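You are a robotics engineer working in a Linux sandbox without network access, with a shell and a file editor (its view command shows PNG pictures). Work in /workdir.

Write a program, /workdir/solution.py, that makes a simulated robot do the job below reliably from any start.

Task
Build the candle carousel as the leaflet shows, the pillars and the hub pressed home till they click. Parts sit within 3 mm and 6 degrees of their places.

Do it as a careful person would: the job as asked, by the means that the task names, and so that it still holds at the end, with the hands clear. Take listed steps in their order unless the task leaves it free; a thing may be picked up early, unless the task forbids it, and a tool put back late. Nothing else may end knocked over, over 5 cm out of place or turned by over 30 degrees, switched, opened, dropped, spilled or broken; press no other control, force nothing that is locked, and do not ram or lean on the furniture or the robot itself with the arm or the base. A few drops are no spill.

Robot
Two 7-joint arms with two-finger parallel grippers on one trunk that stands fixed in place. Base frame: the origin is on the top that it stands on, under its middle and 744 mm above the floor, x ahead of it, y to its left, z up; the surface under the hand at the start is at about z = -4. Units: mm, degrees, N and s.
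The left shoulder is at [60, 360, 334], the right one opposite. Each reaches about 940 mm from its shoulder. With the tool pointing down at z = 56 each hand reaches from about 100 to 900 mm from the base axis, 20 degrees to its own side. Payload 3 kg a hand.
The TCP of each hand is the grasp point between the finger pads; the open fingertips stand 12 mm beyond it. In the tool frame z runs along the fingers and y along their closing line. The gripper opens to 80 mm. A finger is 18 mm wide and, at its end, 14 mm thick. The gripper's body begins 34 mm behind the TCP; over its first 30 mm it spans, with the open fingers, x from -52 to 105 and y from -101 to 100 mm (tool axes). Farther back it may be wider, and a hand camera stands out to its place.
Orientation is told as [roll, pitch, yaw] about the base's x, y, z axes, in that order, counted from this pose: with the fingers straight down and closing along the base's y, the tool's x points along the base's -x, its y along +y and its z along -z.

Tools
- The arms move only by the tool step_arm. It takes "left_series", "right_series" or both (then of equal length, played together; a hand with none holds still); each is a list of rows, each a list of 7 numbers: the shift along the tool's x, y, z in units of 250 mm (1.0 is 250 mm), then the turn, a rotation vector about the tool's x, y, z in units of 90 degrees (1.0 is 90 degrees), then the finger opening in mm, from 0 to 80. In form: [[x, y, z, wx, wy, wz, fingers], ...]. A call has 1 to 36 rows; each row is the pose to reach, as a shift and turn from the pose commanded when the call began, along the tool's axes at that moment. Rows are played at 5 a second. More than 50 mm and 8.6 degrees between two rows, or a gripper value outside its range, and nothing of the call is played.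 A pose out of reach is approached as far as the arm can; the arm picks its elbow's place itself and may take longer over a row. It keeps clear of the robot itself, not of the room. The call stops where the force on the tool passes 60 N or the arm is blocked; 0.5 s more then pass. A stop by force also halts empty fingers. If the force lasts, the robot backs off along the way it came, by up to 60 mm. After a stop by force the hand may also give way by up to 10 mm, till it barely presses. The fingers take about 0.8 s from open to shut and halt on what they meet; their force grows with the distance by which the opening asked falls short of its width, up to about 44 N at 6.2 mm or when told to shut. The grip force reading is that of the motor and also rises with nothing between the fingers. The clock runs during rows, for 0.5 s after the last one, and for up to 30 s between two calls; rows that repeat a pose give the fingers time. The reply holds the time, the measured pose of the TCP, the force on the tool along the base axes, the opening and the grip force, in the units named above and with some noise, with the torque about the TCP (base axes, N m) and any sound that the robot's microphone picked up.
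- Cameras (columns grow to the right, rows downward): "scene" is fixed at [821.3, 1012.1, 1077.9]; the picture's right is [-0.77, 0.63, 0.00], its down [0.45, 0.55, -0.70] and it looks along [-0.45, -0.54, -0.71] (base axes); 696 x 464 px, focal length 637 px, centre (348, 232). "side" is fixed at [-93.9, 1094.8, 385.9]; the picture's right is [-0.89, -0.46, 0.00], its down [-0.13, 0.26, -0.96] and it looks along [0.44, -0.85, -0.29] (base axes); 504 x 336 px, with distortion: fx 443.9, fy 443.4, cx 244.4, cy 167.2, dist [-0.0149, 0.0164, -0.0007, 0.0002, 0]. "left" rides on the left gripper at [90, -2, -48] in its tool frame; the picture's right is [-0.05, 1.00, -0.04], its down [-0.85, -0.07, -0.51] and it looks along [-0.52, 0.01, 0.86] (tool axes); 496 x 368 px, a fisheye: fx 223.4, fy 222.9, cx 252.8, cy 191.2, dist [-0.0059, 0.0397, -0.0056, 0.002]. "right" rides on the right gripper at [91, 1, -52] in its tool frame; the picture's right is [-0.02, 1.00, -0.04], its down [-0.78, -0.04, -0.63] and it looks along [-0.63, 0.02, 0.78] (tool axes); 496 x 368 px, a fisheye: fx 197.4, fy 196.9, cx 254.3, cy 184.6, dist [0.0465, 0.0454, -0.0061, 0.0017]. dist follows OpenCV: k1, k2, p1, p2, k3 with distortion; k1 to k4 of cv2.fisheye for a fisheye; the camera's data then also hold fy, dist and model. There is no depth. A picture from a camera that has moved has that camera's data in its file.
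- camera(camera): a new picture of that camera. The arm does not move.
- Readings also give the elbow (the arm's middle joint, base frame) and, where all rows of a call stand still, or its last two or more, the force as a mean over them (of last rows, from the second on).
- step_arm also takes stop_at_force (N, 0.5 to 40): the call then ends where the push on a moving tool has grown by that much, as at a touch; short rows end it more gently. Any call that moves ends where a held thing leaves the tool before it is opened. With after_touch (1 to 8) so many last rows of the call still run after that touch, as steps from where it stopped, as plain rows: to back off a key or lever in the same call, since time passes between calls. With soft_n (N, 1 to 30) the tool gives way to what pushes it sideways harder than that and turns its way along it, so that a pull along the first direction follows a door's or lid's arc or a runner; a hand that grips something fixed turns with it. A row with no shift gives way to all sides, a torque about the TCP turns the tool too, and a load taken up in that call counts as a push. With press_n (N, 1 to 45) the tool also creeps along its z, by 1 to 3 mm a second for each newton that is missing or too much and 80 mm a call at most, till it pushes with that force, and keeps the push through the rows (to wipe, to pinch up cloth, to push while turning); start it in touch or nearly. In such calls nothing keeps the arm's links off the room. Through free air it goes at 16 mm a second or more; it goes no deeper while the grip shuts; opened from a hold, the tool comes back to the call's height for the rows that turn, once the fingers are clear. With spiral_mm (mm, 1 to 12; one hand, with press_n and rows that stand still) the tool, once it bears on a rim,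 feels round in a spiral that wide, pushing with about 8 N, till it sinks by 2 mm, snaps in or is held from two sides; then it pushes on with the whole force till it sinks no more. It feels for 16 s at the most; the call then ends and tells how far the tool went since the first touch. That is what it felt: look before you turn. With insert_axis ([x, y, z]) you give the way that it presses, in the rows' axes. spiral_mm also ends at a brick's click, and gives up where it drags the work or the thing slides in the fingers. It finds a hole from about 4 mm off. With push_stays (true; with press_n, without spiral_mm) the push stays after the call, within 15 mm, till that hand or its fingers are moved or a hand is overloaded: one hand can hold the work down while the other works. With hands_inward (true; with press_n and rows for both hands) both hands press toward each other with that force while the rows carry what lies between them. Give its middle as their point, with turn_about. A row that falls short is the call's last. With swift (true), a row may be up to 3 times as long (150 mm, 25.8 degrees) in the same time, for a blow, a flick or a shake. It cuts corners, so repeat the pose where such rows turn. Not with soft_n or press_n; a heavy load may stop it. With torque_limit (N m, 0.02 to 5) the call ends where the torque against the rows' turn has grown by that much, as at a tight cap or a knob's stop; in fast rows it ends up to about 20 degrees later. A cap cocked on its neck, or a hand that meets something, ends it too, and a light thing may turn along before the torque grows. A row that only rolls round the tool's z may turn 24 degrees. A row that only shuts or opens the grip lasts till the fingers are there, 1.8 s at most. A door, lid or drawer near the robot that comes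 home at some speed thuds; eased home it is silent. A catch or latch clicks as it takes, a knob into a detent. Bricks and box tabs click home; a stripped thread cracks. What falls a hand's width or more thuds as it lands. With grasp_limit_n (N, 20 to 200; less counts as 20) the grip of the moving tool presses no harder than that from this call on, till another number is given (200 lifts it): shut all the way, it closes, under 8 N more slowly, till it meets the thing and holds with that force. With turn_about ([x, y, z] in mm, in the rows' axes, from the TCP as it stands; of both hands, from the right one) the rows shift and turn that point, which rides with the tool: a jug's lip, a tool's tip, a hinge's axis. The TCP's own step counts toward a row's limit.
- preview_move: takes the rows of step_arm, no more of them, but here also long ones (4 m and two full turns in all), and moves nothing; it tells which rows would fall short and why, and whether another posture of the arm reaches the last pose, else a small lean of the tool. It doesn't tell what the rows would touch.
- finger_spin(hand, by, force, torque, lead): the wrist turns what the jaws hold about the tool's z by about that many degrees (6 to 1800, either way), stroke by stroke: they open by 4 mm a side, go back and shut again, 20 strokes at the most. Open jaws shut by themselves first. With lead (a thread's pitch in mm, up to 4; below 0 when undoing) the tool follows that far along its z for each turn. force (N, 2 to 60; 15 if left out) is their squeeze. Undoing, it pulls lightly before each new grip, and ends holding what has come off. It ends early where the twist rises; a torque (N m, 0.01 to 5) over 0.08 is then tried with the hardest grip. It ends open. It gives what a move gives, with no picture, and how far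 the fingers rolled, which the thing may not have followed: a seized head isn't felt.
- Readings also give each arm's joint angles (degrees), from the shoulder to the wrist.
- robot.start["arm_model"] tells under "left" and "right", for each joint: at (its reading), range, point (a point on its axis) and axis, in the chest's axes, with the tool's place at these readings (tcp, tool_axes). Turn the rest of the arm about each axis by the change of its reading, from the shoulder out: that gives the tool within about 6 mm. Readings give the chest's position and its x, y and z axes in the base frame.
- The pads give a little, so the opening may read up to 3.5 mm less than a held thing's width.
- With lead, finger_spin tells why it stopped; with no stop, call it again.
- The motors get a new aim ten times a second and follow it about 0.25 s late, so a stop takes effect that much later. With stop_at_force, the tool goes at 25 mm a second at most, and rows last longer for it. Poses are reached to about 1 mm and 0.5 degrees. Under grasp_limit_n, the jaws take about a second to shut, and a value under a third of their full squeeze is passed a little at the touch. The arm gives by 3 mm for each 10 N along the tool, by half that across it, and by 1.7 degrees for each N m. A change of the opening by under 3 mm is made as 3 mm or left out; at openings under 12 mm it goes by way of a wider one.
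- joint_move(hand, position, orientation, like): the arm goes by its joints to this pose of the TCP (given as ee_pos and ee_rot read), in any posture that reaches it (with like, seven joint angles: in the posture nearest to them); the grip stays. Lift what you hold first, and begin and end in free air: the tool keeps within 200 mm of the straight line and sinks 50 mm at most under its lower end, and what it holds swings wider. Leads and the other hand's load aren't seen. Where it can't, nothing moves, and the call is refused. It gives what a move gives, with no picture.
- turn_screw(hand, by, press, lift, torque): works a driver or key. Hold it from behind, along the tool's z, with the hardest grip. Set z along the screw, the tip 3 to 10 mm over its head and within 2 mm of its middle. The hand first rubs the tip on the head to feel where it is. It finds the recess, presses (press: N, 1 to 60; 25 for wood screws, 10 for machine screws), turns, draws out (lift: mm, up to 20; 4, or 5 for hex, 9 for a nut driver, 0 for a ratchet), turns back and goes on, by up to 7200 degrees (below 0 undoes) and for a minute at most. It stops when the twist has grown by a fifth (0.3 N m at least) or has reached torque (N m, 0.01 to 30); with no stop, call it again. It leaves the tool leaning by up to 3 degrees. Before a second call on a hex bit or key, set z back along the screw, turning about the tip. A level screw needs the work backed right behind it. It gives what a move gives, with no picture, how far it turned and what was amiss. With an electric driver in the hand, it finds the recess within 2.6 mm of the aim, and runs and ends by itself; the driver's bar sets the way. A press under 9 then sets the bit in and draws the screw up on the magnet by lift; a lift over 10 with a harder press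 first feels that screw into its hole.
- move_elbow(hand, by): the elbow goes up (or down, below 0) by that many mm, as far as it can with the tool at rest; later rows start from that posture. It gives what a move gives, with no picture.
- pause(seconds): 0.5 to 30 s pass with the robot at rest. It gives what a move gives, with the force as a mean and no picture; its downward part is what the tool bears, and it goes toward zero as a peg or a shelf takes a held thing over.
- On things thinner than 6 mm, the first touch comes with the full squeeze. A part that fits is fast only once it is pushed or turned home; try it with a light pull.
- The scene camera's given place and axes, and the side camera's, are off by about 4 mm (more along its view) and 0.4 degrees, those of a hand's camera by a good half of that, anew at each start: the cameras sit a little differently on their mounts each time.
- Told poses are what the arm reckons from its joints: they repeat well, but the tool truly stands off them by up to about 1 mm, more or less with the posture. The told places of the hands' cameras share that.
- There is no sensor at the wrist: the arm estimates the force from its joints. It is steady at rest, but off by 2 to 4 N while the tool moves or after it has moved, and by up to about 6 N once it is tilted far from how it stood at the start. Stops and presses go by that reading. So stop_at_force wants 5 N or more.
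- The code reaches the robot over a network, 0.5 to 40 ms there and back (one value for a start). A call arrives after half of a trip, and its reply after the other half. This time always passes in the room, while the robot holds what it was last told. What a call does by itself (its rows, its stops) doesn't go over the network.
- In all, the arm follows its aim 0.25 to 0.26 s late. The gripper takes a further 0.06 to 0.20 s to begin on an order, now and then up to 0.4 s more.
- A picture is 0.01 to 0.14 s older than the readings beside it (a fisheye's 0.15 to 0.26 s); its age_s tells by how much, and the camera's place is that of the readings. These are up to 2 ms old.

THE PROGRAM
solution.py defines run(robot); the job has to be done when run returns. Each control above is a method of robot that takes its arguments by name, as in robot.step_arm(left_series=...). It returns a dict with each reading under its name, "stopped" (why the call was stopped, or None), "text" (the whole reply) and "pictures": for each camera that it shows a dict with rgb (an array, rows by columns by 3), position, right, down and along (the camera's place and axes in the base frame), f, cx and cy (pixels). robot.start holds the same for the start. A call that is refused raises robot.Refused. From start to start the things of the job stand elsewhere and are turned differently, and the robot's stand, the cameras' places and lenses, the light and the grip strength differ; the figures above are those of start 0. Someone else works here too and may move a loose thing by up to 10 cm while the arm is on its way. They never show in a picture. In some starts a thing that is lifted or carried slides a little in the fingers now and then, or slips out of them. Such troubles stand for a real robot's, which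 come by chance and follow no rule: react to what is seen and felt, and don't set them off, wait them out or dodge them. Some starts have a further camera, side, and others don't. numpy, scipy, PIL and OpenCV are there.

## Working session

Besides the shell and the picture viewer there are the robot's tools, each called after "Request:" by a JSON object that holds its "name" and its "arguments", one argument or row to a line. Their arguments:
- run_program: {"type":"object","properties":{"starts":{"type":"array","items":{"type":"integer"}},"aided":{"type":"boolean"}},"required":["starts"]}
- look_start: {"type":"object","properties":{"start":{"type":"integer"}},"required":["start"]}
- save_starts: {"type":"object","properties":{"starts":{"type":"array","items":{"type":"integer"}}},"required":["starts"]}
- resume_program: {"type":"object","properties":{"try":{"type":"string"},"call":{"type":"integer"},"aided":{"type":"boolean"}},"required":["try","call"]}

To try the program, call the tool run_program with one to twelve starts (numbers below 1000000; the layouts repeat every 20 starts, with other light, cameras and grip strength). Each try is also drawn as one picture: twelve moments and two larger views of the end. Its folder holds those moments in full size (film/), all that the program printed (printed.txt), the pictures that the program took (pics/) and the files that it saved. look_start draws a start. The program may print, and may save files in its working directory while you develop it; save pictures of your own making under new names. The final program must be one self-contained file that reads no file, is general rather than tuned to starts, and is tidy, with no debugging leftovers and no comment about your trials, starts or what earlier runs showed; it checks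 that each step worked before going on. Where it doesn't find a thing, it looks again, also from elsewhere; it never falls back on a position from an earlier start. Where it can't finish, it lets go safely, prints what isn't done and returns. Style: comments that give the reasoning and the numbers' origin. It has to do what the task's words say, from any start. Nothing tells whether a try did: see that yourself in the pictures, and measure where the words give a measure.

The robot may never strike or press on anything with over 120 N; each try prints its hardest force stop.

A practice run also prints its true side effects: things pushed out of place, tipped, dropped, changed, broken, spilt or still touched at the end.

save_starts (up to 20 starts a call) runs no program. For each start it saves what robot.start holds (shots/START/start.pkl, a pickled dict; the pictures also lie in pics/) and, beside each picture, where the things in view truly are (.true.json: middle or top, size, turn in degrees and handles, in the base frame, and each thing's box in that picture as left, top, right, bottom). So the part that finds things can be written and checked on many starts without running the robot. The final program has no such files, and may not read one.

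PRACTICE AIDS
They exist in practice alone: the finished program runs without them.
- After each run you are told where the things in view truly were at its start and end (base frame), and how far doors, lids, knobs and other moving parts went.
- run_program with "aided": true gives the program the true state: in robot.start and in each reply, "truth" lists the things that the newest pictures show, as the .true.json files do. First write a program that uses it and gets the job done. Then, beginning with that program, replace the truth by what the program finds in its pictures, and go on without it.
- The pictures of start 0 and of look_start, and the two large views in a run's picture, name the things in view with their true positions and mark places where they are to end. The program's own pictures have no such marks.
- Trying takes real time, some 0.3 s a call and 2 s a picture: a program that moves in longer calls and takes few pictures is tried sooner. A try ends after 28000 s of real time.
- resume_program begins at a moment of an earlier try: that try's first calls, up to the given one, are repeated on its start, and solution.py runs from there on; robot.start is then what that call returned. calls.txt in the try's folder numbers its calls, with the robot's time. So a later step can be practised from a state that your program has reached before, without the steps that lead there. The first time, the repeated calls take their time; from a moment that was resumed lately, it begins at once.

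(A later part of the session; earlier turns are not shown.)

Request:
{"name": "run_program", "arguments": {
  "starts": [0,2,3,4],
  "aided": true
}}

```text
start 0: the program ran to its end; ended at 167 s after 107 calls; force stops 0; side effects: none; picture: runs/009_start0/film.png
truly, at the start (base frame, mm): carousel base middle [362.0, 183.0, 17.0], turned -105.0 degrees; spindle middle [481.0, 424.0, 100.0], turned -81.0 degrees; carousel disc middle [292.0, 418.0, 16.0], turned -76.0 degrees; fir tree middle [227.0, 486.0, 29.0], turned -48.0 degrees; toadstool middle [205.0, 582.0, 23.0], turned 109.0 degrees; wooden bell middle [306.0, 544.0, 24.0], turned 148.0 degrees; three-armed crown middle [416.0, -66.0, 19.0], turned 76.0 degrees; vane middle [229.0, -225.0, 23.0], turned -95.0 degrees; vane middle [275.0, -229.0, 23.0], turned -95.0 degrees; vane middle [321.0, -234.0, 23.0], turned -95.0 degrees; vane middle [367.0, -238.0, 23.0], turned -95.0 degrees; vane middle [413.0, -242.0, 23.0], turned -95.0 degrees; vane middle [459.0, -247.0, 23.0], turned -95.0 degrees; small red candle middle [352.0, 531.0, 34.0], turned -41.0 degrees; small red candle middle [351.0, 491.0, 34.0], turned -1.0 degrees; small red candle middle [362.0, 449.0, 34.0], turned 20.0 degrees
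truly, at the end (base frame, mm): carousel base middle [362.0, 183.0, 17.0], turned -105.0 degrees; spindle middle [365.0, 183.0, 116.0], turned -128.0 degrees; carousel disc middle [292.0, 418.0, 16.0], turned -76.0 degrees; fir tree middle [228.0, 486.0, 29.0], turned -48.0 degrees; toadstool middle [205.0, 581.0, 23.0], turned 109.0 degrees; wooden bell middle [306.0, 544.0, 24.0], turned 148.0 degrees; three-armed crown middle [416.0, -66.0, 19.0], turned 76.0 degrees; vane middle [229.0, -225.0, 23.0], turned -95.0 degrees; vane middle [275.0, -229.0, 23.0], turned -95.0 degrees; vane middle [321.0, -234.0, 23.0], turned -95.0 degrees; vane middle [367.0, -238.0, 23.0], turned -95.0 degrees; vane middle [413.0, -242.0, 23.0], turned -95.0 degrees; vane middle [459.0, -247.0, 23.0], turned -95.0 degrees; small red candle middle [352.0, 531.0, 34.0], turned -41.0 degrees; small red candle middle [351.0, 491.0, 34.0], turned -1.0 degrees; small red candle middle [363.0, 449.0, 34.0], turned 20.0 degrees

start 2: the program ran to its end; ended at 260 s after 187 calls; force stops 0; side effects: cc disc is still touched; picture: runs/009_start2/film.png
truly, at the start (base frame, mm): carousel base middle [368.0, 30.0, 20.0], turned -81.0 degrees; spindle middle [478.0, 236.0, 106.0], turned -87.0 degrees; carousel disc middle [292.0, 244.0, 19.0], turned -8.0 degrees; fir tree middle [250.0, 397.0, 33.0], turned -27.0 degrees; toadstool middle [241.0, 318.0, 26.0], turned 119.0 degrees; wooden bell middle [299.0, 367.0, 27.0], turned 170.0 degrees; three-armed crown middle [471.0, -229.0, 25.0], turned -90.0 degrees; vane middle [290.0, -355.0, 27.0], turned -90.0 degrees; vane middle [338.0, -355.0, 27.0], turned -90.0 degrees; vane middle [386.0, -354.0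, 27.0], turned -90.0 degrees; vane middle [433.0, -354.0, 27.0], turned -90.0 degrees; vane middle [481.0, -354.0, 27.0], turned -90.0 degrees; vane middle [529.0, -353.0, 27.0], turned -90.0 degrees; small red candle middle [384.0, 371.0, 38.0], turned -171.0 degrees; small red candle middle [361.0, 337.0, 38.0], turned 164.0 degrees; small red candle middle [388.0, 279.0, 38.0], turned 102.0 degrees
truly, at the end (base frame, mm): carousel base middle [368.0, 30.0, 20.0], turned -81.0 degrees; spindle middle [369.0, 28.0, 122.0], turned -126.0 degrees; carousel disc middle [368.0, 30.0, 267.0], turned 159.0 degrees; fir tree middle [250.0, 397.0, 33.0], turned -27.0 degrees; toadstool middle [241.0, 318.0, 26.0], turned 119.0 degrees; wooden bell middle [298.0, 367.0, 27.0], turned 169.0 degrees; three-armed crown middle [471.0, -229.0, 25.0], turned -90.0 degrees; vane middle [290.0, -355.0, 27.0], turned -90.0 degrees; vane middle [338.0, -355.0, 27.0], turned -90.0 degrees; vane middle [386.0, -354.0, 27.0], turned -90.0 degrees; vane middle [433.0, -354.0, 27.0], turned -90.0 degrees; vane middle [481.0, -354.0, 27.0], turned -90.0 degrees; vane middle [529.0, -353.0, 27.0], turned -90.0 degrees; small red candle middle [383.0, 371.0, 38.0], turned -171.0 degrees; small red candle middle [361.0, 337.0, 38.0], turned 164.0 degrees; small red candle middle [388.0, 279.0, 38.0], turned 102.0 degrees

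start 3: the program ran to its end; ended at 195 s after 142 calls; force stops 0; side effects: the hand isn't clear of cc spindle; picture: runs/009_start3/film.png
truly, at the start (base frame, mm): carousel base middle [327.0, 5.0, 16.0], turned -105.0 degrees; spindle middle [485.0, 197.0, 99.0], turned -85.0 degrees; carousel disc middle [288.0, 190.0, 15.0], turned 21.0 degrees; fir tree middle [264.0, 276.0, 28.0], turned 85.0 degrees; toadstool middle [217.0, 386.0, 21.0], turned 19.0 degrees; wooden bell middle [308.0, 334.0, 22.0], turned -125.0 degrees; three-armed crown middle [436.0, -254.0, 20.0], turned -15.0 degrees; vane middle [261.0, -456.0, 22.0], turned -81.0 degrees; vane middle [307.0, -449.0, 22.0], turned -81.0 degrees; vane middle [353.0, -442.0, 22.0], turned -81.0 degrees; vane middle [399.0, -435.0, 22.0], turned -81.0 degrees; vane middle [445.0, -428.0, 22.0], turned -81.0 degrees; vane middle [491.0, -421.0, 22.0], turned -81.0 degrees; small red candle middle [381.0, 325.0, 33.0], turned -85.0 degrees; small red candle middle [385.0, 280.0, 33.0], turned 59.0 degrees; small red candle middle [389.0, 236.0, 33.0], turned 96.0 degrees
truly, at the end (base frame, mm): carousel base middle [327.0, 5.0, 16.0], turned -105.0 degrees; spindle middle [325.0, 7.0, 115.0], turned -132.0 degrees; carousel disc middle [394.0, -13.0, 47.0], turned -45.0 degrees; fir tree middle [264.0, 276.0, 28.0], turned 85.0 degrees; toadstool middle [217.0, 385.0, 21.0], turned 19.0 degrees; wooden bell middle [308.0, 334.0, 22.0], turned -125.0 degrees; three-armed crown middle [436.0, -254.0, 20.0], turned -15.0 degrees; vane middle [261.0, -456.0, 22.0], turned -81.0 degrees; vane middle [307.0, -449.0, 22.0], turned -81.0 degrees; vane middle [353.0, -442.0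, 22.0], turned -81.0 degrees; vane middle [399.0, -435.0, 22.0], turned -81.0 degrees; vane middle [445.0, -428.0, 22.0], turned -81.0 degrees; vane middle [491.0, -421.0, 22.0], turned -81.0 degrees; small red candle middle [381.0, 325.0, 33.0], turned -85.0 degrees; small red candle middle [385.0, 280.0, 33.0], turned 60.0 degrees; small red candle middle [389.0, 236.0, 33.0], turned 96.0 degrees

start 4: the program ran to its end; ended at 229 s after 167 calls; force stops 0; side effects: cc disc is still touched; picture: runs/009_start4/film.png
truly, at the start (base frame, mm): carousel base middle [349.0, -104.0, 18.0], turned -54.0 degrees; spindle middle [510.0, 120.0, 102.0], turned -94.0 degrees; carousel disc middle [329.0, 153.0, 18.0], turned -173.0 degrees; fir tree middle [362.0, 276.0, 31.0], turned 59.0 degrees; toadstool middle [314.0, 224.0, 24.0], turned -159.0 degrees; wooden bell middle [303.0, 300.0, 25.0], turned 143.0 degrees; three-armed crown middle [437.0, -325.0, 19.0], turned 143.0 degrees; vane middle [219.0, -476.0, 25.0], turned -105.0 degrees; vane middle [264.0, -488.0, 25.0], turned -105.0 degrees; vane middle [309.0, -500.0, 25.0], turned -105.0 degrees; vane middle [354.0, -512.0, 25.0], turned -105.0 degrees; vane middle [399.0, -524.0, 25.0], turned -105.0 degrees; vane middle [444.0, -537.0, 25.0], turned -105.0 degrees; small red candle middle [448.0, 241.0, 36.0], turned 105.0 degrees; small red candle middle [425.0, 215.0, 36.0], turned 123.0 degrees; small red candle middle [437.0, 147.0, 36.0], turned 17.0 degrees
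truly, at the end (base frame, mm): carousel base middle [349.0, -104.0, 18.0], turned -54.0 degrees; spindle middle [348.0, -101.0, 118.0], turned -121.0 degrees; carousel disc middle [349.0, -104.0, 259.0], turned 67.0 degrees; fir tree middle [362.0, 276.0, 31.0], turned 59.0 degrees; toadstool middle [313.0, 224.0, 24.0], turned -159.0 degrees; wooden bell middle [303.0, 300.0, 25.0], turned 143.0 degrees; three-armed crown middle [437.0, -325.0, 19.0], turned 143.0 degrees; vane middle [219.0, -476.0, 25.0], turned -105.0 degrees; vane middle [264.0, -488.0, 25.0], turned -105.0 degrees; vane middle [309.0, -500.0, 25.0], turned -105.0 degrees; vane middle [354.0, -512.0, 25.0], turned -105.0 degrees; vane middle [399.0, -524.0, 25.0], turned -105.0 degrees; vane middle [444.0, -537.0, 25.0], turned -105.0 degrees; small red candle middle [448.0, 240.0, 36.0], turned 105.0 degrees; small red candle middle [425.0, 215.0, 36.0], turned 123.0 degrees; small red candle middle [437.0, 147.0, 36.0], turned 16.0 degrees
```

```bash
cd /workdir && cat > dev/pr.sh <<'EOF'
#!/bin/bash
# pr.sh run from-pattern [maxlines]
sed -n "/$2/,\$p" /workdir/runs/$1/printed.txt | grep -v '^ *$' | grep -v '^    \|^  File' | sed 's/  */ /g' | cut -c1-230 | head -${3:-60}
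EOF
chmod +x dev/pr.sh; for s in 0 2 3 4; do echo == $s; dev/pr.sh 009_start$s 'MOUNT disc' 32; done
```

```text
== 0
[96 146s] MOUNT disc 1
[96 146s] PICK disc right [291. 418. 28.] yaw 74 tilt -15 cost 9.5 q [73. 60. -0. 67. 0. 38. -1.] cpu 38
[102 158s] !! disc: joint_move was refused: it found no way there; nothing moved
[102 158s] MOUNT disc 1
[102 158s] PICK disc right [291. 418. 28.] yaw -106 tilt 15 cost 11.0 q [ 73. 60. -0. 67. 0. 38. -181.] cpu 39
[104 162s] !! disc: joint_move was refused: it found no way there; nothing moved
[104 162s] MOUNT disc 1
[104 162s] PICK disc right [291. 418. 28.] yaw -91 tilt 45 cost 5.6 q [78. 58. -0. 75. 81. 8. 92.] cpu 40
[106 166s] !! disc: joint_move was refused: it found no way there; nothing moved
[106 166s] MOUNT disc 1
[106 166s] PICK disc right [291. 418. 28.] yaw -166 tilt 15 cost 12.4 q [ 76. 66. 0. 53. -16. 55. -109.] cpu 41
[107 166s] !! disc: joint_move was refused: it found no way there; nothing moved
~~~~~~^^^^^^^^^^^^^^^^^^^^^^^^^^^^^^^^^^^^^^^^^^^^^^^^^^^^^^^^^^^^^^^^^^^^^^^^^^^^^^^^^^^^^^^^^^^
<run_path>.Failed: joint_move was refused: it found no way there; nothing moved
== 2
[98 146s] MOUNT disc 1
[98 146s] PICK disc right [292. 245. 31.] yaw 37 tilt -0 cost 2.5 q [ 69. 37. -0. 104. 0. 38. 32.] cpu 38
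[107 161s] sight disc agr 0.95 n 433 d [-0.5 -1.4 -2. ] rot [-0.4 0.1 0.1] | true mid-mine [ 0.3 -0.2 -0.1] foot 3.0 tilt 0 yaw -8.0
[109 164s] feel False miss [ 0.7 0.1 -0.6] dF [-0.1 0.5 1.4]
[111 165s] sight disc agr 0.97 n 882 d [-0.1 -0. 0.5] rot [-0.1 0.3 -0.1] | true mid-mine [ 0.4 -0.2 -0.6] foot 3.0 tilt 0 yaw -8.0
[117 170s] width 16.6 exp 16.3
[117 170s] PLACE disc right [343. -36. 65.] yaw 24 tilt 0 cost 0.3 q [ 49. 10. -0. 150. 1. 20. 24.] cpu 39
[122 177s] held disc agr 0.95 n 418 tcp [-0.2 -0.6 0.1] rot [-0. -0.1 -0.1] foot [-0.2 -0.6 0.1] w 16.6 | true mid-mine [-0.1 -0.2 -0.1] foot 62.0 tilt 1 yaw -21.0
[122 177s] sight base agr 0.99 n 292 d [-0.1 -1. -0. ] rot [-0. 0. 0.2] | true mid-mine [ 0.3 0.1 -8.3] foot -2.0 tilt 0 yaw -81.0
[128 182s] held disc agr 0.96 n 417 tcp [ 0. 0. -0.] rot [-0. -0.1 -0. ] foot [-0. 0. -0.] w 16.6 | true mid-mine [ 0.1 -0.2 -0.3] foot 40.0 tilt 1 yaw -21.0
[128 182s] sight base agr 0.98 n 623 d [ 0. -0. -0.1] rot [-0. 0. -0.] | true mid-mine [ 0.3 0.1 -8.2] foot -2.0 tilt 0 yaw -81.0
[133 185s] feel False miss [0. 0.3 0.5] dF [ 0.4 -1.3 2.8]
[137 188s] sight disc agr 0.99 n 441 d [-0.3 0.2 -0.1] rot [ 0.1 -0. 0. ] in seat [-0.1 0.5 -1.1] lean 0.4 yaw -60.4 | true mid-mine [-0.2 -0.1 0.2] foot 36.0 tilt 0 yaw -21.0
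[137 188s] PICK disc right [342. -36. 63.] yaw -171 tilt 71 cost 2.5 q [ 67. 13. -0. 156. -118. 65. -11.] cpu 39
[144 198s] sight disc agr 0.96 n 307 d [-1.1 0.1 -0.3] rot [ 0. -0.1 0.1] in seat [-1. 1.3 -1.4] lean 0.2 yaw -60.2 | true mid-mine [ 1. -0.2 0.5] foot 36.0 tilt 0 yaw -21.0
[146 201s] feel False miss [-0.4 0.6 0.2] dF [-0.1 -1.7 0.6]
[148 202s] sight disc agr 0.38 n 683 d [0.2 0. 0.3] rot [ -0.4 -0.4 -120.1] in seat [-0.8 1.2 -1.1] lean 0.4 yaw 179.7 | true mid-mine [ 1. -0.2 0.5] foot 36.0 tilt 0 yaw -21.0
[148 202s] !! disc: the disc does not show where it should be
[148 202s] MOUNT disc 1
[148 202s] PICK disc left [341. -36. 63.] yaw -141 tilt 71 cost 0.6 q [ 75. 32. 0. 120. -60. 84. -25.] cpu 40
[157 219s] sight disc agr 0.30 n 269 d [0.9 0. 1.3] rot [ 0.2 0.3 15.5] in seat [-0.3 0.7 -0.1] lean 0.4 yaw -44.8 | true mid-mine [ 1. -0.2 0.5] foot 36.0 tilt 0 yaw -21.0
[157 219s] !! disc: the disc does not show where it should be
[157 219s] MOUNT disc 1
[157 219s] PICK disc right [341. -36. 63.] yaw -111 tilt 71 cost 1.4 q [ 38. 10. 0. 162. 148. 63. 5.] cpu 41
[164 232s] sight disc agr 0.95 n 169 d [ 0.8 -0.7 0.4] rot [-0.2 -0.3 -0.1] in seat [-0.8 0.2 -1. ] lean 0.4 yaw -60.3 | true mid-mine [0.2 0.5 0.1] foot 36.0 tilt 0 yaw -21.0
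[166 234s] feel False miss [ 0.8 -0.2 -0.4] dF [-0.1 0.1 -1. ]
[168 236s] sight disc agr 0.95 n 487 d [-0.2 0.1 -0.5] rot [0.2 0.4 0.1] in seat [-0.9 0.4 -1.5] lean 0.3 yaw -60.2 | true mid-mine [0.3 0.5 0.6] foot 36.0 tilt 0 yaw -21.0
[174 241s] width 16.2 exp 16.3
[174 241s] PLACE disc right [368. 30. 75.] yaw -171 tilt 71 cost 24.5 q [ 65. -8. -0. 150. -106. 54. -39.] cpu 41
[181 253s] held disc agr 0.83 n 370 tcp [-0.2 -0.3 0.1] rot [-0.1 -0. -0.3] foot [-0.2 -0.2 0.1] w 16.2 | true mid-mine [ 1.4 -0.3 0.7] foot 250.0 tilt 0 yaw -81.0
[181 253s] sight base agr 0.00 n 0 d [0. 0. 0.] rot [0. 0. 0.] | true mid-mine [ 0.3 0.1 -8.2] foot -2.0 tilt 0 yaw -81.0
[181 253s] !! disc: the base does not show where it should be
== 3
[93 142s] MOUNT disc 1
[93 142s] PICK disc right [288. 190. 26.] yaw 81 tilt 0 cost 0.1 q [ 67. 31. 0. 117. -0. 32. -14.] cpu 36
[102 157s] sight disc agr 0.91 n 405 d [-0.1 1. -0.5] rot [-0.2 -0.1 -0. ] | true mid-mine [-0.2 -0.7 -0.1] foot -1.0 tilt 0 yaw 21.0
[104 160s] feel False miss [0.7 0.3 0.1] dF [ 0.8 -0.3 0. ]
[106 161s] sight disc agr 0.92 n 794 d [-0.1 0.1 -0. ] rot [-0. 0.1 -0. ] | true mid-mine [-0.2 -0.8 -0.1] foot -1.0 tilt 0 yaw 21.0
[112 166s] width 15.0 exp 15.9
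[112 166s] PLACE disc right [393. -13. 59.] yaw 16 tilt -0 cost 0.3 q [ 46. 16. 0. 141. -1. 22. 31.] cpu 36
[117 173s] held disc agr 0.78 n 365 tcp [-0.1 0.1 -0.1] rot [-0.1 -0.1 6. ] foot [-0.1 0.1 -0.1] w 15.0 | true mid-mine [-1.2 -0.7 -0.5] foot 57.0 tilt 0 yaw -51.0
[117 173s] sight base agr 0.89 n 473 d [ 0.6 -0.2 0.1] rot [0. 0. 0.] | true mid-mine [-0.1 0.3 -7.5] foot -6.0 tilt 0 yaw -105.0
[123 177s] held disc agr 0.79 n 365 tcp [-0. -0. 0.] rot [-0. 0.2 0.2] foot [ 0.1 -0. 0. ] w 15.0 | true mid-mine [-0.6 -0.6 -0.6] foot 36.0 tilt 0 yaw -45.0
[123 177s] sight base agr 0.89 n 975 d [-0.1 0.1 0.1] rot [-0. 0. 0.] | true mid-mine [-0. 0.2 -7.6] foot -6.0 tilt 0 yaw -105.0
[128 181s] >> step_arm stopped in row 2 (right hand): the force on the tool changed by as much as was asked; the commanded pose now lies on the row's line, as far along as the tool got []
[128 181s] feel True miss [ 0.4 -0.3 0.9] dF [-0.6 -0.1 0.8]
[132 184s] sight disc agr 0.57 n 427 d [-0.2 -0.1 0. ] rot [ -0.1 0.5 119.9] in seat [ 0.2 -0.4 -0.6] lean 0.5 yaw 60.0 | true mid-mine [-0.5 -0.2 -1.1] foot 32.0 tilt 0 yaw -45.0
[132 184s] PICK disc right [395. -13. 58.] yaw -60 tilt 71 cost 0.7 q [ 25. 27. -0. 132. 78. 74. 23.] cpu 37
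[138 191s] sight disc agr 0.97 n 257 d [ 0.6 -0.9 -0.5] rot [ -0.2 -0.9 -120.1] in seat [ 0.6 -1.5 -1.1] lean 0.3 yaw -60.1 | true mid-mine [-0.9 0.7 -0.6] foot 32.0 tilt 0 yaw -45.0
[140 194s] feel False miss [-0. 0.7 42.3] dF [ 0.8 -0.6 1.1]
[142 196s] sight disc agr 0.34 n 397 d [-0.4 0.2 0.5] rot [ -0.8 0.6 119.8] in seat [ 0.3 -1.2 -0.7] lean 0.6 yaw 59.8 | true mid-mine [-0.9 0.7 -0.6] foot 32.0 tilt 0 yaw -45.0
[142 196s] !! disc: the disc does not show where it should be
[142 196s] MOUNT disc 1
[142 196s] PICK disc right [395. -14. 58.] yaw -60 tilt 71 cost 10.9 q [ 25. 26. -0. 132. 78. 74. 22.] cpu 37
[142 196s] !! disc: the right arm has no free way
[142 196s] MOUNT disc 1
[142 196s] PICK disc left [395. -14. 58.] yaw 60 tilt 71 cost 13.2 q [ 28. 28. -0. 130. 82. 73. 23.] cpu 38
[142 196s] !! disc: the right arm has no free way
[142 196s] MOUNT disc 1
[142 196s] PICK disc left [395. -14. 58.] yaw 60 tilt 71 cost 13.2 q [ 28. 28. -0. 130. 82. 73. 23.] cpu 38
[142 196s] !! disc: the right arm has no free way
etattr(cls,name); setattr(cls,name,lambda s,*a,**k:f(old,s,*a,**k))
<run_path>.Failed: the right arm has no free way
== 4
[95 146s] MOUNT disc 1
[95 146s] PICK disc left [330. 153. 30.] yaw -8 tilt 0 cost 0.2 q [ 38. 2. -0. 166. 1. 12. 29.] cpu 39
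[101 152s] sight disc agr 0.95 n 408 d [-0.5 -0.2 -1.7] rot [ 0.1 -0.2 0.1] | true mid-mine [-0.3 0.3 -0.3] foot 2.0 tilt 0 yaw -173.0
[103 155s] feel False miss [0. 0.2 0.3] dF [0. 0.5 0. ]
[105 156s] sight disc agr 0.97 n 803 d [0.2 0.3 0.2] rot [ 0. 0.2 -0.2] | true mid-mine [-0.5 0. -0.4] foot 2.0 tilt 0 yaw -173.0
[108 160s] width 14.9 exp 15.9
[108 160s] PLACE disc left [404. -63. 61.] yaw -8 tilt 0 cost 0.6 q [ 51. 23. -0. 128. 0. 29. 42.] cpu 39
[113 167s] held disc agr 0.98 n 382 tcp [0.3 0. 0.3] rot [-0. 0.1 -4.5] foot [0.4 0. 0.3] w 14.9 | true mid-mine [-0.5 0.3 -0.6] foot 59.0 tilt 0 yaw -169.0
[113 167s] sight base agr 0.97 n 506 d [ 0.3 -0.2 -0. ] rot [0. 0. 0.1] | true mid-mine [-0.3 0.4 -8.5] foot -3.0 tilt 0 yaw -54.0
[119 171s] held disc agr 0.98 n 381 tcp [-0. 0. 0.] rot [ 0. 0. -0.1] foot [-0. 0. 0.] w 14.9 | true mid-mine [-0.4 0.2 -0.9] foot 38.0 tilt 0 yaw -173.0
[119 171s] sight base agr 0.97 n 1020 d [-0. 0. 0.] rot [ 0. 0. -0.] | true mid-mine [-0.2 0.4 -8.5] foot -3.0 tilt 0 yaw -54.0
[124 175s] feel False miss [ 0.9 -0.4 1. ] dF [0.3 0. 4.3]
[128 178s] sight disc agr 0.62 n 406 d [-0.1 0.1 0.1] rot [ 0.4 0.5 120. ] in seat [-0. -0.9 -0.3] lean 0.4 yaw -120.1 | true mid-mine [ 0.4 -0.4 -1.2] foot 34.0 tilt 0 yaw -173.0
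[128 178s] PICK disc right [406. -64. 61.] yaw 96 tilt 71 cost 1.6 q [ 57. 39. 0. 107. -37. 98. -21.] cpu 40
[137 194s] sight disc agr 0.40 n 127 d [0.4 1.6 0.2] rot [ 0.4 -0.3 0.3] in seat [ 1.6 -0.6 -0.2] lean 0.4 yaw -119.8 | true mid-mine [ 0.4 -0.4 -1.2] foot 34.0 tilt 0 yaw -173.0
[137 194s] !! disc: the disc does not show where it should be
[137 194s] MOUNT disc 1
[137 194s] PICK disc right [406. -64. 61.] yaw 66 tilt 71 cost 3.9 q [ 49. 47. 0. 91. -18. 111. -13.] cpu 41
[142 199s] sight disc agr 0.95 n 192 d [ 1. 1.4 -0.3] rot [ -0. 0. -119.8] in seat [ 1.7 -1.3 -0.7] lean 0.4 yaw 120.2 | true mid-mine [-0.5 -1.7 -0.9] foot 34.0 tilt 0 yaw -173.0
[143 201s] >> step_arm stopped in row 11 (right hand): the arm was blocked; the commanded pose is now the measured one []
[144 203s] !! disc: the right arm stopped: stopped in row 11 (right hand): the arm was blocked; the commanded pose is now the measured one
[144 203s] MOUNT disc 1
[144 203s] PICK disc right [406. -62. 61.] yaw 97 tilt 71 cost 11.7 q [ 57. 39. 0. 107. -37. 98. -21.] cpu 41
[149 211s] sight disc agr 0.95 n 134 d [-0.7 0.4 0.1] rot [-0. 0.4 -0.1] in seat [ 1.8 -0.5 -0.5] lean 0.4 yaw 120.0 | true mid-mine [ 0.1 -2.1 -1.1] foot 34.0 tilt 0 yaw -173.0
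[151 214s] feel False miss [-0.1 -0.3 0. ] dF [-0.6 -0.4 0.8]
[153 215s] sight disc agr 0.96 n 417 d [ 0. -0.2 -0.4] rot [ 0.1 -0.2 0.1] in seat [ 1.6 -0.6 -1. ] lean 0.4 yaw 120.1 | true mid-mine [ 0.1 -1.9 -0.6] foot 34.0 tilt 0 yaw -173.0
[156 218s] width 15.6 exp 15.9
[156 218s] PLACE disc right [ 349. -104. 72.] yaw -23 tilt 71 cost 14.6 q [ 19. 9. -0. 128. 41. 104. 29.] cpu 42
[162 225s] held disc agr 0.96 n 346 tcp [-0.1 0. -0. ] rot [ 0.1 0.1 -0. ] foot [-0.1 0. 0. ] w 15.6 | true mid-mine [-1.6 0.6 -0.6] foot 243.0 tilt 1 yaw 67.0
[162 225s] sight base agr 0.00 n 0 d [0. 0. 0.] rot [0. 0. 0.] | true mid-mine [-0.2 0.4 -8.5] foot -3.0 tilt 0 yaw -54.0
[162 225s] !! disc: the base does not show where it should be
[162 225s] MOUNT disc 1
```

```bash
cd /workdir && cat > dev/e4.py <<'EOF'
def real_run(robot):
    b=Builder(robot); L,R=b.arms
    L.park(); R.park(); b.world.unknown=5
    def ex(o): return [l for l in o['text'].split('\n') if not l.startswith(('left_','right_','chest','clock','left joints','right joints','stops so'))]
    S=R.chain.shoulder*(1,1,0)
    for r,yaw,tilt in ((240,0,0),(200,0,0),(160,0,0),(200,80,0),(200,170,0),(160,0,20),(160,0,45)):
        try: R.travel(R.chain.postures(pose(S+polar(380,-35,150),tool_axes(-35+yaw,tilt)))[0])
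        except Exception as e: D(e); continue
        D('---',r,yaw,tilt)
        for rr,z in ((r,110),(r,40),(r,110),(r,220),(380,220)):
            T=pose(S+polar(rr,-35,z),tool_axes(-35+yaw,tilt)); o=R.line(T); D(rr,z,(R.pose-T)[:3,3].round(),round(norm(turn_of(R.pose[:3,:3].T@T[:3,:3]))),R.joints.round(),ex(o))
    R.park(); b.world.unknown=100
    for r,yaw,tilt in ((240,-75,0),(240,0,0),(200,-75,0),(200,0,0),(160,0,20),(280,-75,0)):
        try: L.travel(L.chain.postures(pose(S+vec(400,100,170),tool_axes(yaw,tilt)))[0])
        except Exception as e: D(e); continue
        D('--- cross',r,yaw,tilt)
        for rr,z in ((r,170),(r,100),(r,170),(400,170)):
            T=pose(S+polar(rr,-8,z),tool_axes(yaw,tilt)); o=L.line(T); D(rr,z,(L.pose-T)[:3,3].round(),round(norm(turn_of(L.pose[:3,:3].T@T[:3,:3]))),L.joints.round(),ex(o),round(L.link_gap(L.joints,L.surroundings())))
EOF
python3 dev/build.py extra=dev/e4.py
```

```text
1733 lines
```

Request:
{"name": "run_program", "arguments": {
  "starts": [0],
  "aided": true
}}

```text
start 0: the program ran to its end; ended at 145 s after 77 calls; force stops 0; side effects: none; picture: runs/010_start0/film.png
truly, at the start (base frame, mm): carousel base middle [362.0, 183.0, 17.0], turned -105.0 degrees; spindle middle [481.0, 424.0, 100.0], turned -81.0 degrees; carousel disc middle [292.0, 418.0, 16.0], turned -76.0 degrees; fir tree middle [227.0, 486.0, 29.0], turned -48.0 degrees; toadstool middle [205.0, 582.0, 23.0], turned 109.0 degrees; wooden bell middle [306.0, 544.0, 24.0], turned 148.0 degrees; three-armed crown middle [416.0, -66.0, 19.0], turned 76.0 degrees; vane middle [229.0, -225.0, 23.0], turned -95.0 degrees; vane middle [275.0, -229.0, 23.0], turned -95.0 degrees; vane middle [321.0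, -234.0, 23.0], turned -95.0 degrees; vane middle [367.0, -238.0, 23.0], turned -95.0 degrees; vane middle [413.0, -242.0, 23.0], turned -95.0 degrees; vane middle [459.0, -247.0, 23.0], turned -95.0 degrees; small red candle middle [352.0, 531.0, 34.0], turned -41.0 degrees; small red candle middle [351.0, 491.0, 34.0], turned -1.0 degrees; small red candle middle [362.0, 449.0, 34.0], turned 20.0 degrees
truly, at the end (base frame, mm): carousel base middle [362.0, 183.0, 17.0], turned -105.0 degrees; spindle middle [481.0, 424.0, 100.0], turned -81.0 degrees; carousel disc middle [292.0, 418.0, 16.0], turned -76.0 degrees; fir tree middle [227.0, 486.0, 29.0], turned -48.0 degrees; toadstool middle [205.0, 582.0, 23.0], turned 109.0 degrees; wooden bell middle [306.0, 544.0, 24.0], turned 148.0 degrees; three-armed crown middle [416.0, -66.0, 19.0], turned 76.0 degrees; vane middle [229.0, -225.0, 23.0], turned -95.0 degrees; vane middle [275.0, -229.0, 23.0], turned -95.0 degrees; vane middle [321.0, -234.0, 23.0], turned -95.0 degrees; vane middle [367.0, -238.0, 23.0], turned -95.0 degrees; vane middle [413.0, -242.0, 23.0], turned -95.0 degrees; vane middle [459.0, -247.0, 23.0], turned -95.0 degrees; small red candle middle [352.0, 531.0, 34.0], turned -41.0 degrees; small red candle middle [351.0, 491.0, 34.0], turned -1.0 degrees; small red candle middle [362.0, 449.0, 34.0], turned 20.0 degrees
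```

```bash
cd /workdir && grep -v '^ *$' runs/010_start0/printed.txt | sed 's/  */ /g' | cut -c1-330
```

```text
[4 10s] --- 240 0 0
[5 15s] 240 110 [ 14. -11. 5.] 0 [-92. -82. 91. 174. 90. 82. -50.] ['right hand out of reach, approached as far as the arm can: row 5 (row 5: joint 4 at its end (1 is at the shoulder); short by 18.0 mm and 0.0 degrees)']
[6 16s] 240 40 [-1. -0. 0.] 0 [-101. -61. 109. 172. 104. 59. -57.] []
[7 17s] 240 110 [ 1. -1. -46.] 0 [-101. -39. 98. 174. 90. 38. -56.] ['right hand out of reach, approached as far as the arm can: row 2 (row 2: joint 4 at its end (1 is at the shoulder); short by 22.0 mm and 0.0 degrees)']
[8 18s] 240 220 [ 2. -1. -154.] 0 [-100. -41. 98. 174. 90. 41. -55.] ['right hand out of reach, approached as far as the arm can: row 1 (row 1: joint 4 at its end (1 is at the shoulder); short by 25.0 mm and 0.0 degrees)']
[9 20s] 380 220 [-0. 0. 1.] 0 [-103. -50. 70. 153. 54. 63. -40.] []
[10 22s] --- 200 0 0
[11 27s] 200 110 [ 49. -34. 13.] 0 [-91. -87. 90. 174. 90. 87. -50.] ['right hand out of reach, approached as far as the arm can: row 5 (row 5: joint 4 at its end (1 is at the shoulder); short by 8.0 mm and 0.0 degrees)']
[12 28s] 200 40 [ 48. -34. 80.] 0 [-91. -85. 91. 174. 90. 85. -50.] ['right hand out of reach, approached as far as the arm can: row 1 (row 1: joint 4 at its end (1 is at the shoulder); short by 23.0 mm and 0.0 degrees)']
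[13 28s] 200 110 [ 48. -34. 10.] 0 [-91. -85. 91. 174. 90. 85. -50.] ['right hand out of reach, approached as far as the arm can: row 1 (row 1: joint 4 at its end (1 is at the shoulder); short by 29.0 mm and 0.0 degrees)']
[14 29s] 200 220 [ 48. -33. -97.] 1 [-92. -88. 90. 174. 90. 88. -50.] ['right hand out of reach, approached as far as the arm can: row 1 (row 1: joint 4 at its end (1 is at the shoulder); short by 26.0 mm and 0.0 degrees)']
[15 31s] 380 220 [ 0. -1. 0.] 0 [-114. -78. 75. 150. 71. 87. -50.] []
[16 34s] --- 160 0 0
[17 38s] 160 110 [ 81. -57. 18.] 0 [-91. -82. 88. 174. 87. 83. -50.] ['right hand out of reach, approached as far as the arm can: row 5 (row 5: joint 4 at its end (1 is at the shoulder); short by 18.0 mm and 0.0 degrees)']
[18 39s] 160 40 [ 81. -57. 87.] 0 [-91. -90. 90. 174. 90. 90. -50.] ['right hand out of reach, approached as far as the arm can: row 1 (row 1: joint 4 at its end (1 is at the shoulder); short by 25.0 mm and 0.0 degrees)']
[19 40s] 160 110 [ 81. -57. 17.] 0 [-91. -90. 90. 174. 90. 90. -50.] ['right hand out of reach, approached as far as the arm can: row 1 (row 1: joint 4 at its end (1 is at the shoulder); short by 24.0 mm and 0.0 degrees)']
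[20 40s] 160 220 [ 80. -56. -92.] 0 [-91. -92. 90. 174. 90. 92. -50.] ['right hand out of reach, approached as far as the arm can: row 1 (row 1: joint 4 at its end (1 is at the shoulder); short by 26.0 mm and 0.0 degrees)']
[21 42s] 380 220 [-0. -1. 0.] 0 [-114. -78. 75. 150. 71. 87. -50.] []
[22 45s] --- 200 80 0
[23 49s] 200 110 [ 49. -35. 13.] 0 [ -91. -87. 90. 174. 90. 87. -130.] ['right hand out of reach, approached as far as the arm can: row 5 (row 5: joint 4 at its end (1 is at the shoulder); short by 8.0 mm and 0.0 degrees)']
[24 50s] 200 40 [ 48. -34. 80.] 0 [ -91. -86. 91. 174. 90. 86. -130.] ['right hand out of reach, approached as far as the arm can: row 1 (row 1: joint 4 at its end (1 is at the shoulder); short by 23.0 mm and 0.0 degrees)']
[25 50s] 200 110 [ 48. -34. 10.] 0 [ -91. -86. 91. 174. 90. 86. -130.] ['right hand out of reach, approached as far as the arm can: row 1 (row 1: joint 4 at its end (1 is at the shoulder); short by 29.0 mm and 0.0 degrees)']
[26 51s] 200 220 [ 48. -33. -96.] 0 [ -91. -89. 90. 174. 90. 89. -130.] ['right hand out of reach, approached as far as the arm can: row 1 (row 1: joint 4 at its end (1 is at the shoulder); short by 26.0 mm and 0.0 degrees)']
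[27 53s] 380 220 [-0. -0. -0.] 0 [-114. -79. 75. 150. 71. 88. -131.] []
[28 56s] --- 200 170 0
[29 58s] 200 110 [ 62. -42. 16.] 0 [ -83. -36. 68. 174. 60. 38. -209.] ['right hand out of reach, approached as far as the arm can: row 5 (row 5: joint 4, 7 at its end (1 is at the shoulder); short by 24.0 mm and 0.0 degrees)']
[30 59s] 200 40 [ 61. -42. 84.] 0 [ -83. -35. 68. 174. 61. 38. -209.] ['right hand out of reach, approached as far as the arm can: row 1 (row 1: joint 4, 7 at its end (1 is at the shoulder); short by 26.0 mm and 0.0 degrees)']
[31 60s] 200 110 [ 60. -41. 13.] 1 [ -84. -35. 68. 174. 60. 38. -208.] ['right hand out of reach, approached as far as the arm can: row 1 (row 1: joint 4, 7 at its end (1 is at the shoulder); short by 24.0 mm and 0.0 degrees)']
[32 61s] 200 220 [ 60. -41. -94.] 0 [ -84. -37. 69. 174. 61. 40. -209.] ['right hand out of reach, approached as far as the arm can: row 1 (row 1: joint 4, 7 at its end (1 is at the shoulder); short by 22.0 mm and 0.0 degrees)']
[33 62s] 380 220 [ 0. -0. 0.] 0 [ -89. -32. 57. 155. 36. 50. -196.] []
[35 68s] --- 160 0 20
[36 72s] 160 110 [ 19. -13. 5.] 0 [-91. -91. 92. 174. 76. 104. -52.] ['right hand out of reach, approached as far as the arm can: row 8 (row 8: joint 4 at its end (1 is at the shoulder); short by 23.0 mm and 0.0 degrees)']
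[37 73s] 160 40 [ 17. -12. 66.] 0 [-90. -99. 97. 174. 82. 111. -53.] ['right hand out of reach, approached as far as the arm can: row 1 (row 1: joint 2, 4 at its end (1 is at the shoulder); short by 17.0 mm and 0.0 degrees)']
[38 74s] 160 110 [ 16. -12. -2.] 0 [-90. -99. 96. 174. 81. 111. -53.] ['right hand out of reach, approached as far as the arm can: row 1 (row 1: joint 2, 4 at its end (1 is at the shoulder); short by 20.0 mm and 0.0 degrees)']
[39 75s] 160 220 [ 6. -5. -37.] 0 [-91. -99. 75. 174. 59. 113. -55.] ["right hand out of reach, approached as far as the arm can: row 3 (row 3: the arm would meet the robot's body; short by 9.0 mm and 0.0 degrees)"]
[40 77s] 380 220 [ 1. 0. -1.] 0 [-125. -74. 79. 137. 56. 100. -49.] []
[42 81s] --- 160 0 45
[43 83s] 160 110 [ 0. 1. -0.] 0 [-33. -7. -2. 168. -0. 63. 0.] []
[44 84s] 160 40 [ 1. 0. -0.] 0 [-33. 11. -2. 166. 1. 48. -0.] []
[45 85s] 160 110 [-1. 0. 1.] 0 [-33. -7. -2. 168. -0. 63. 0.] []
[46 87s] 160 220 [ 0. -1. -1.] 0 [-34. -29. -1. 165. -0. 88. 0.] []
[47 89s] 380 220 [-0. -0. 0.] 0 [-33. 9. -2. 125. 0. 92. -0.] []
[50 97s] --- cross 240 -75 0
[51 100s] 240 170 [27. 23. -0.] 0 [ 41. 70. 60. 56. -56. 79. 14.] ['left hand out of reach, approached as far as the arm can: row 7 (row 7: the arm would meet the other arm; short by 9.0 mm and 0.0 degrees)'] 45
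[52 102s] 240 100 [26. 22. 69.] 0 [ 42. 70. 60. 56. -56. 79. 14.] ['left hand out of reach, approached as far as the arm can: row 1 (row 1: the arm would meet the other arm; short by 25.0 mm and 0.0 degrees)'] 43
[53 102s] 240 170 [26. 22. -1.] 0 [ 42. 70. 60. 56. -56. 79. 14.] ['left hand out of reach, approached as far as the arm can: row 1 (row 1: the arm would meet the other arm; short by 17.0 mm and 0.0 degrees)'] 43
[54 104s] 400 170 [-91. 31. -0.] 0 [ 56. 79. 55. 25. -53. 87. 1.] ['left hand out of reach, approached as far as the arm can: row 2 (row 2: the arm is stretched; short by 12.0 mm and 0.0 degrees)'] 57
[55 106s] --- cross 240 0 0
[56 110s] 240 170 [26. 22. -1.] 0 [ 40. 74. 67. 55. -64. 82. 90.] ['left hand out of reach, approached as far as the arm can: row 7 (row 7: the arm would meet the other arm; short by 9.0 mm and 0.0 degrees)'] 44
[57 110s] 240 100 [26. 21. 68.] 0 [ 40. 74. 67. 55. -64. 82. 90.] ['left hand out of reach, approached as far as the arm can: row 1 (row 1: the arm would meet the other arm; short by 24.0 mm and 0.0 degrees)'] 43
[58 111s] 240 170 [26. 21. -2.] 0 [ 40. 74. 67. 55. -64. 82. 90.] ['left hand out of reach, approached as far as the arm can: row 1 (row 1: the arm would meet the other arm; short by 17.0 mm and 0.0 degrees)'] 45
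[59 112s] 400 170 [-92. 31. -1.] 0 [ 57. 80. 59. 21. -58. 88. 75.] ['left hand out of reach, approached as far as the arm can: row 2 (row 2: the arm is stretched; short by 13.0 mm and 0.0 degrees)'] 55
[60 115s] --- cross 200 -75 0
[61 119s] 200 170 [50. 32. -1.] 0 [ 33. 82. 84. 64. -80. 89. 22.] ['left hand out of reach, approached as far as the arm can: row 7 (row 7: the arm would meet the other arm; short by 30.0 mm and 0.0 degrees)'] 50
[62 120s] 200 100 [50. 32. 69.] 0 [ 33. 82. 84. 64. -80. 89. 22.] ['left hand out of reach, approached as far as the arm can: row 1 (row 1: the arm would meet the other arm; short by 23.0 mm and 0.0 degrees)'] 50
[63 121s] 200 170 [50. 32. -1.] 0 [ 33. 82. 84. 64. -80. 89. 22.] ['left hand out of reach, approached as far as the arm can: row 1 (row 1: the arm would meet the other arm; short by 30.0 mm and 0.0 degrees)'] 50
[64 122s] 400 170 [-83. 35. -1.] 0 [ 53. 85. 83. 24. -81. 92. 1.] ['left hand out of reach, approached as far as the arm can: row 3 (row 3: the arm is stretched; short by 10.0 mm and 0.0 degrees)'] 66
[67 129s] --- cross 200 0 0
[68 132s] 200 170 [53. 33. 0.] 0 [ 34. 73. 72. 65. -67. 82. 95.] ['left hand out of reach, approached as far as the arm can: row 7 (row 7: the arm would meet the other arm; short by 9.0 mm and 0.0 degrees)'] 50
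[69 133s] 200 100 [53. 34. 70.] 0 [ 34. 73. 72. 65. -67. 82. 95.] ['left hand out of reach, approached as far as the arm can: row 1 (row 1: the arm would meet the other arm; short by 24.0 mm and 0.0 degrees)'] 51
[70 134s] 200 170 [53. 34. -0.] 0 [ 34. 73. 72. 65. -67. 82. 95.] ['left hand out of reach, approached as far as the arm can: row 1 (row 1: the arm would meet the other arm; short by 21.0 mm and 0.0 degrees)'] 51
[71 135s] 400 170 [-82. 36. -1.] 0 [ 52. 80. 67. 28. -65. 88. 77.] ['left hand out of reach, approached as far as the arm can: row 3 (row 3: the arm is stretched; short by 10.0 mm and 0.0 degrees)'] 70
[73 138s] --- cross 160 0 20
[74 143s] 160 170 [23. 12. -2.] 0 [ 38. 78. 74. 59. -51. 83. 91.] ['left hand out of reach, approached as far as the arm can: row 10 (row 10: the arm would meet the other arm; short by 26.0 mm and 0.0 degrees)'] 45
[75 143s] 160 100 [23. 12. 68.] 0 [ 38. 78. 74. 59. -51. 83. 91.] ['left hand out of reach, approached as far as the arm can: row 1 (row 1: the arm would meet the other arm; short by 24.0 mm and 0.0 degrees)'] 45
[76 144s] 160 170 [23. 12. -2.] 0 [ 38. 78. 74. 59. -51. 83. 91.] ['left hand out of reach, approached as far as the arm can: row 1 (row 1: the arm would meet the other arm; short by 26.0 mm and 0.0 degrees)'] 45
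[77 145s] 400 170 [-158. 33. -1.] 0 [ 53. 82. 69. 25. -49. 93. 77.] ['left hand out of reach, approached as far as the arm can: row 3 (row 3: the arm is stretched; short by 24.0 mm and 0.0 degrees)'] 71
[77 145s] the left arm has no free way
[77 145s] RETURNED
```

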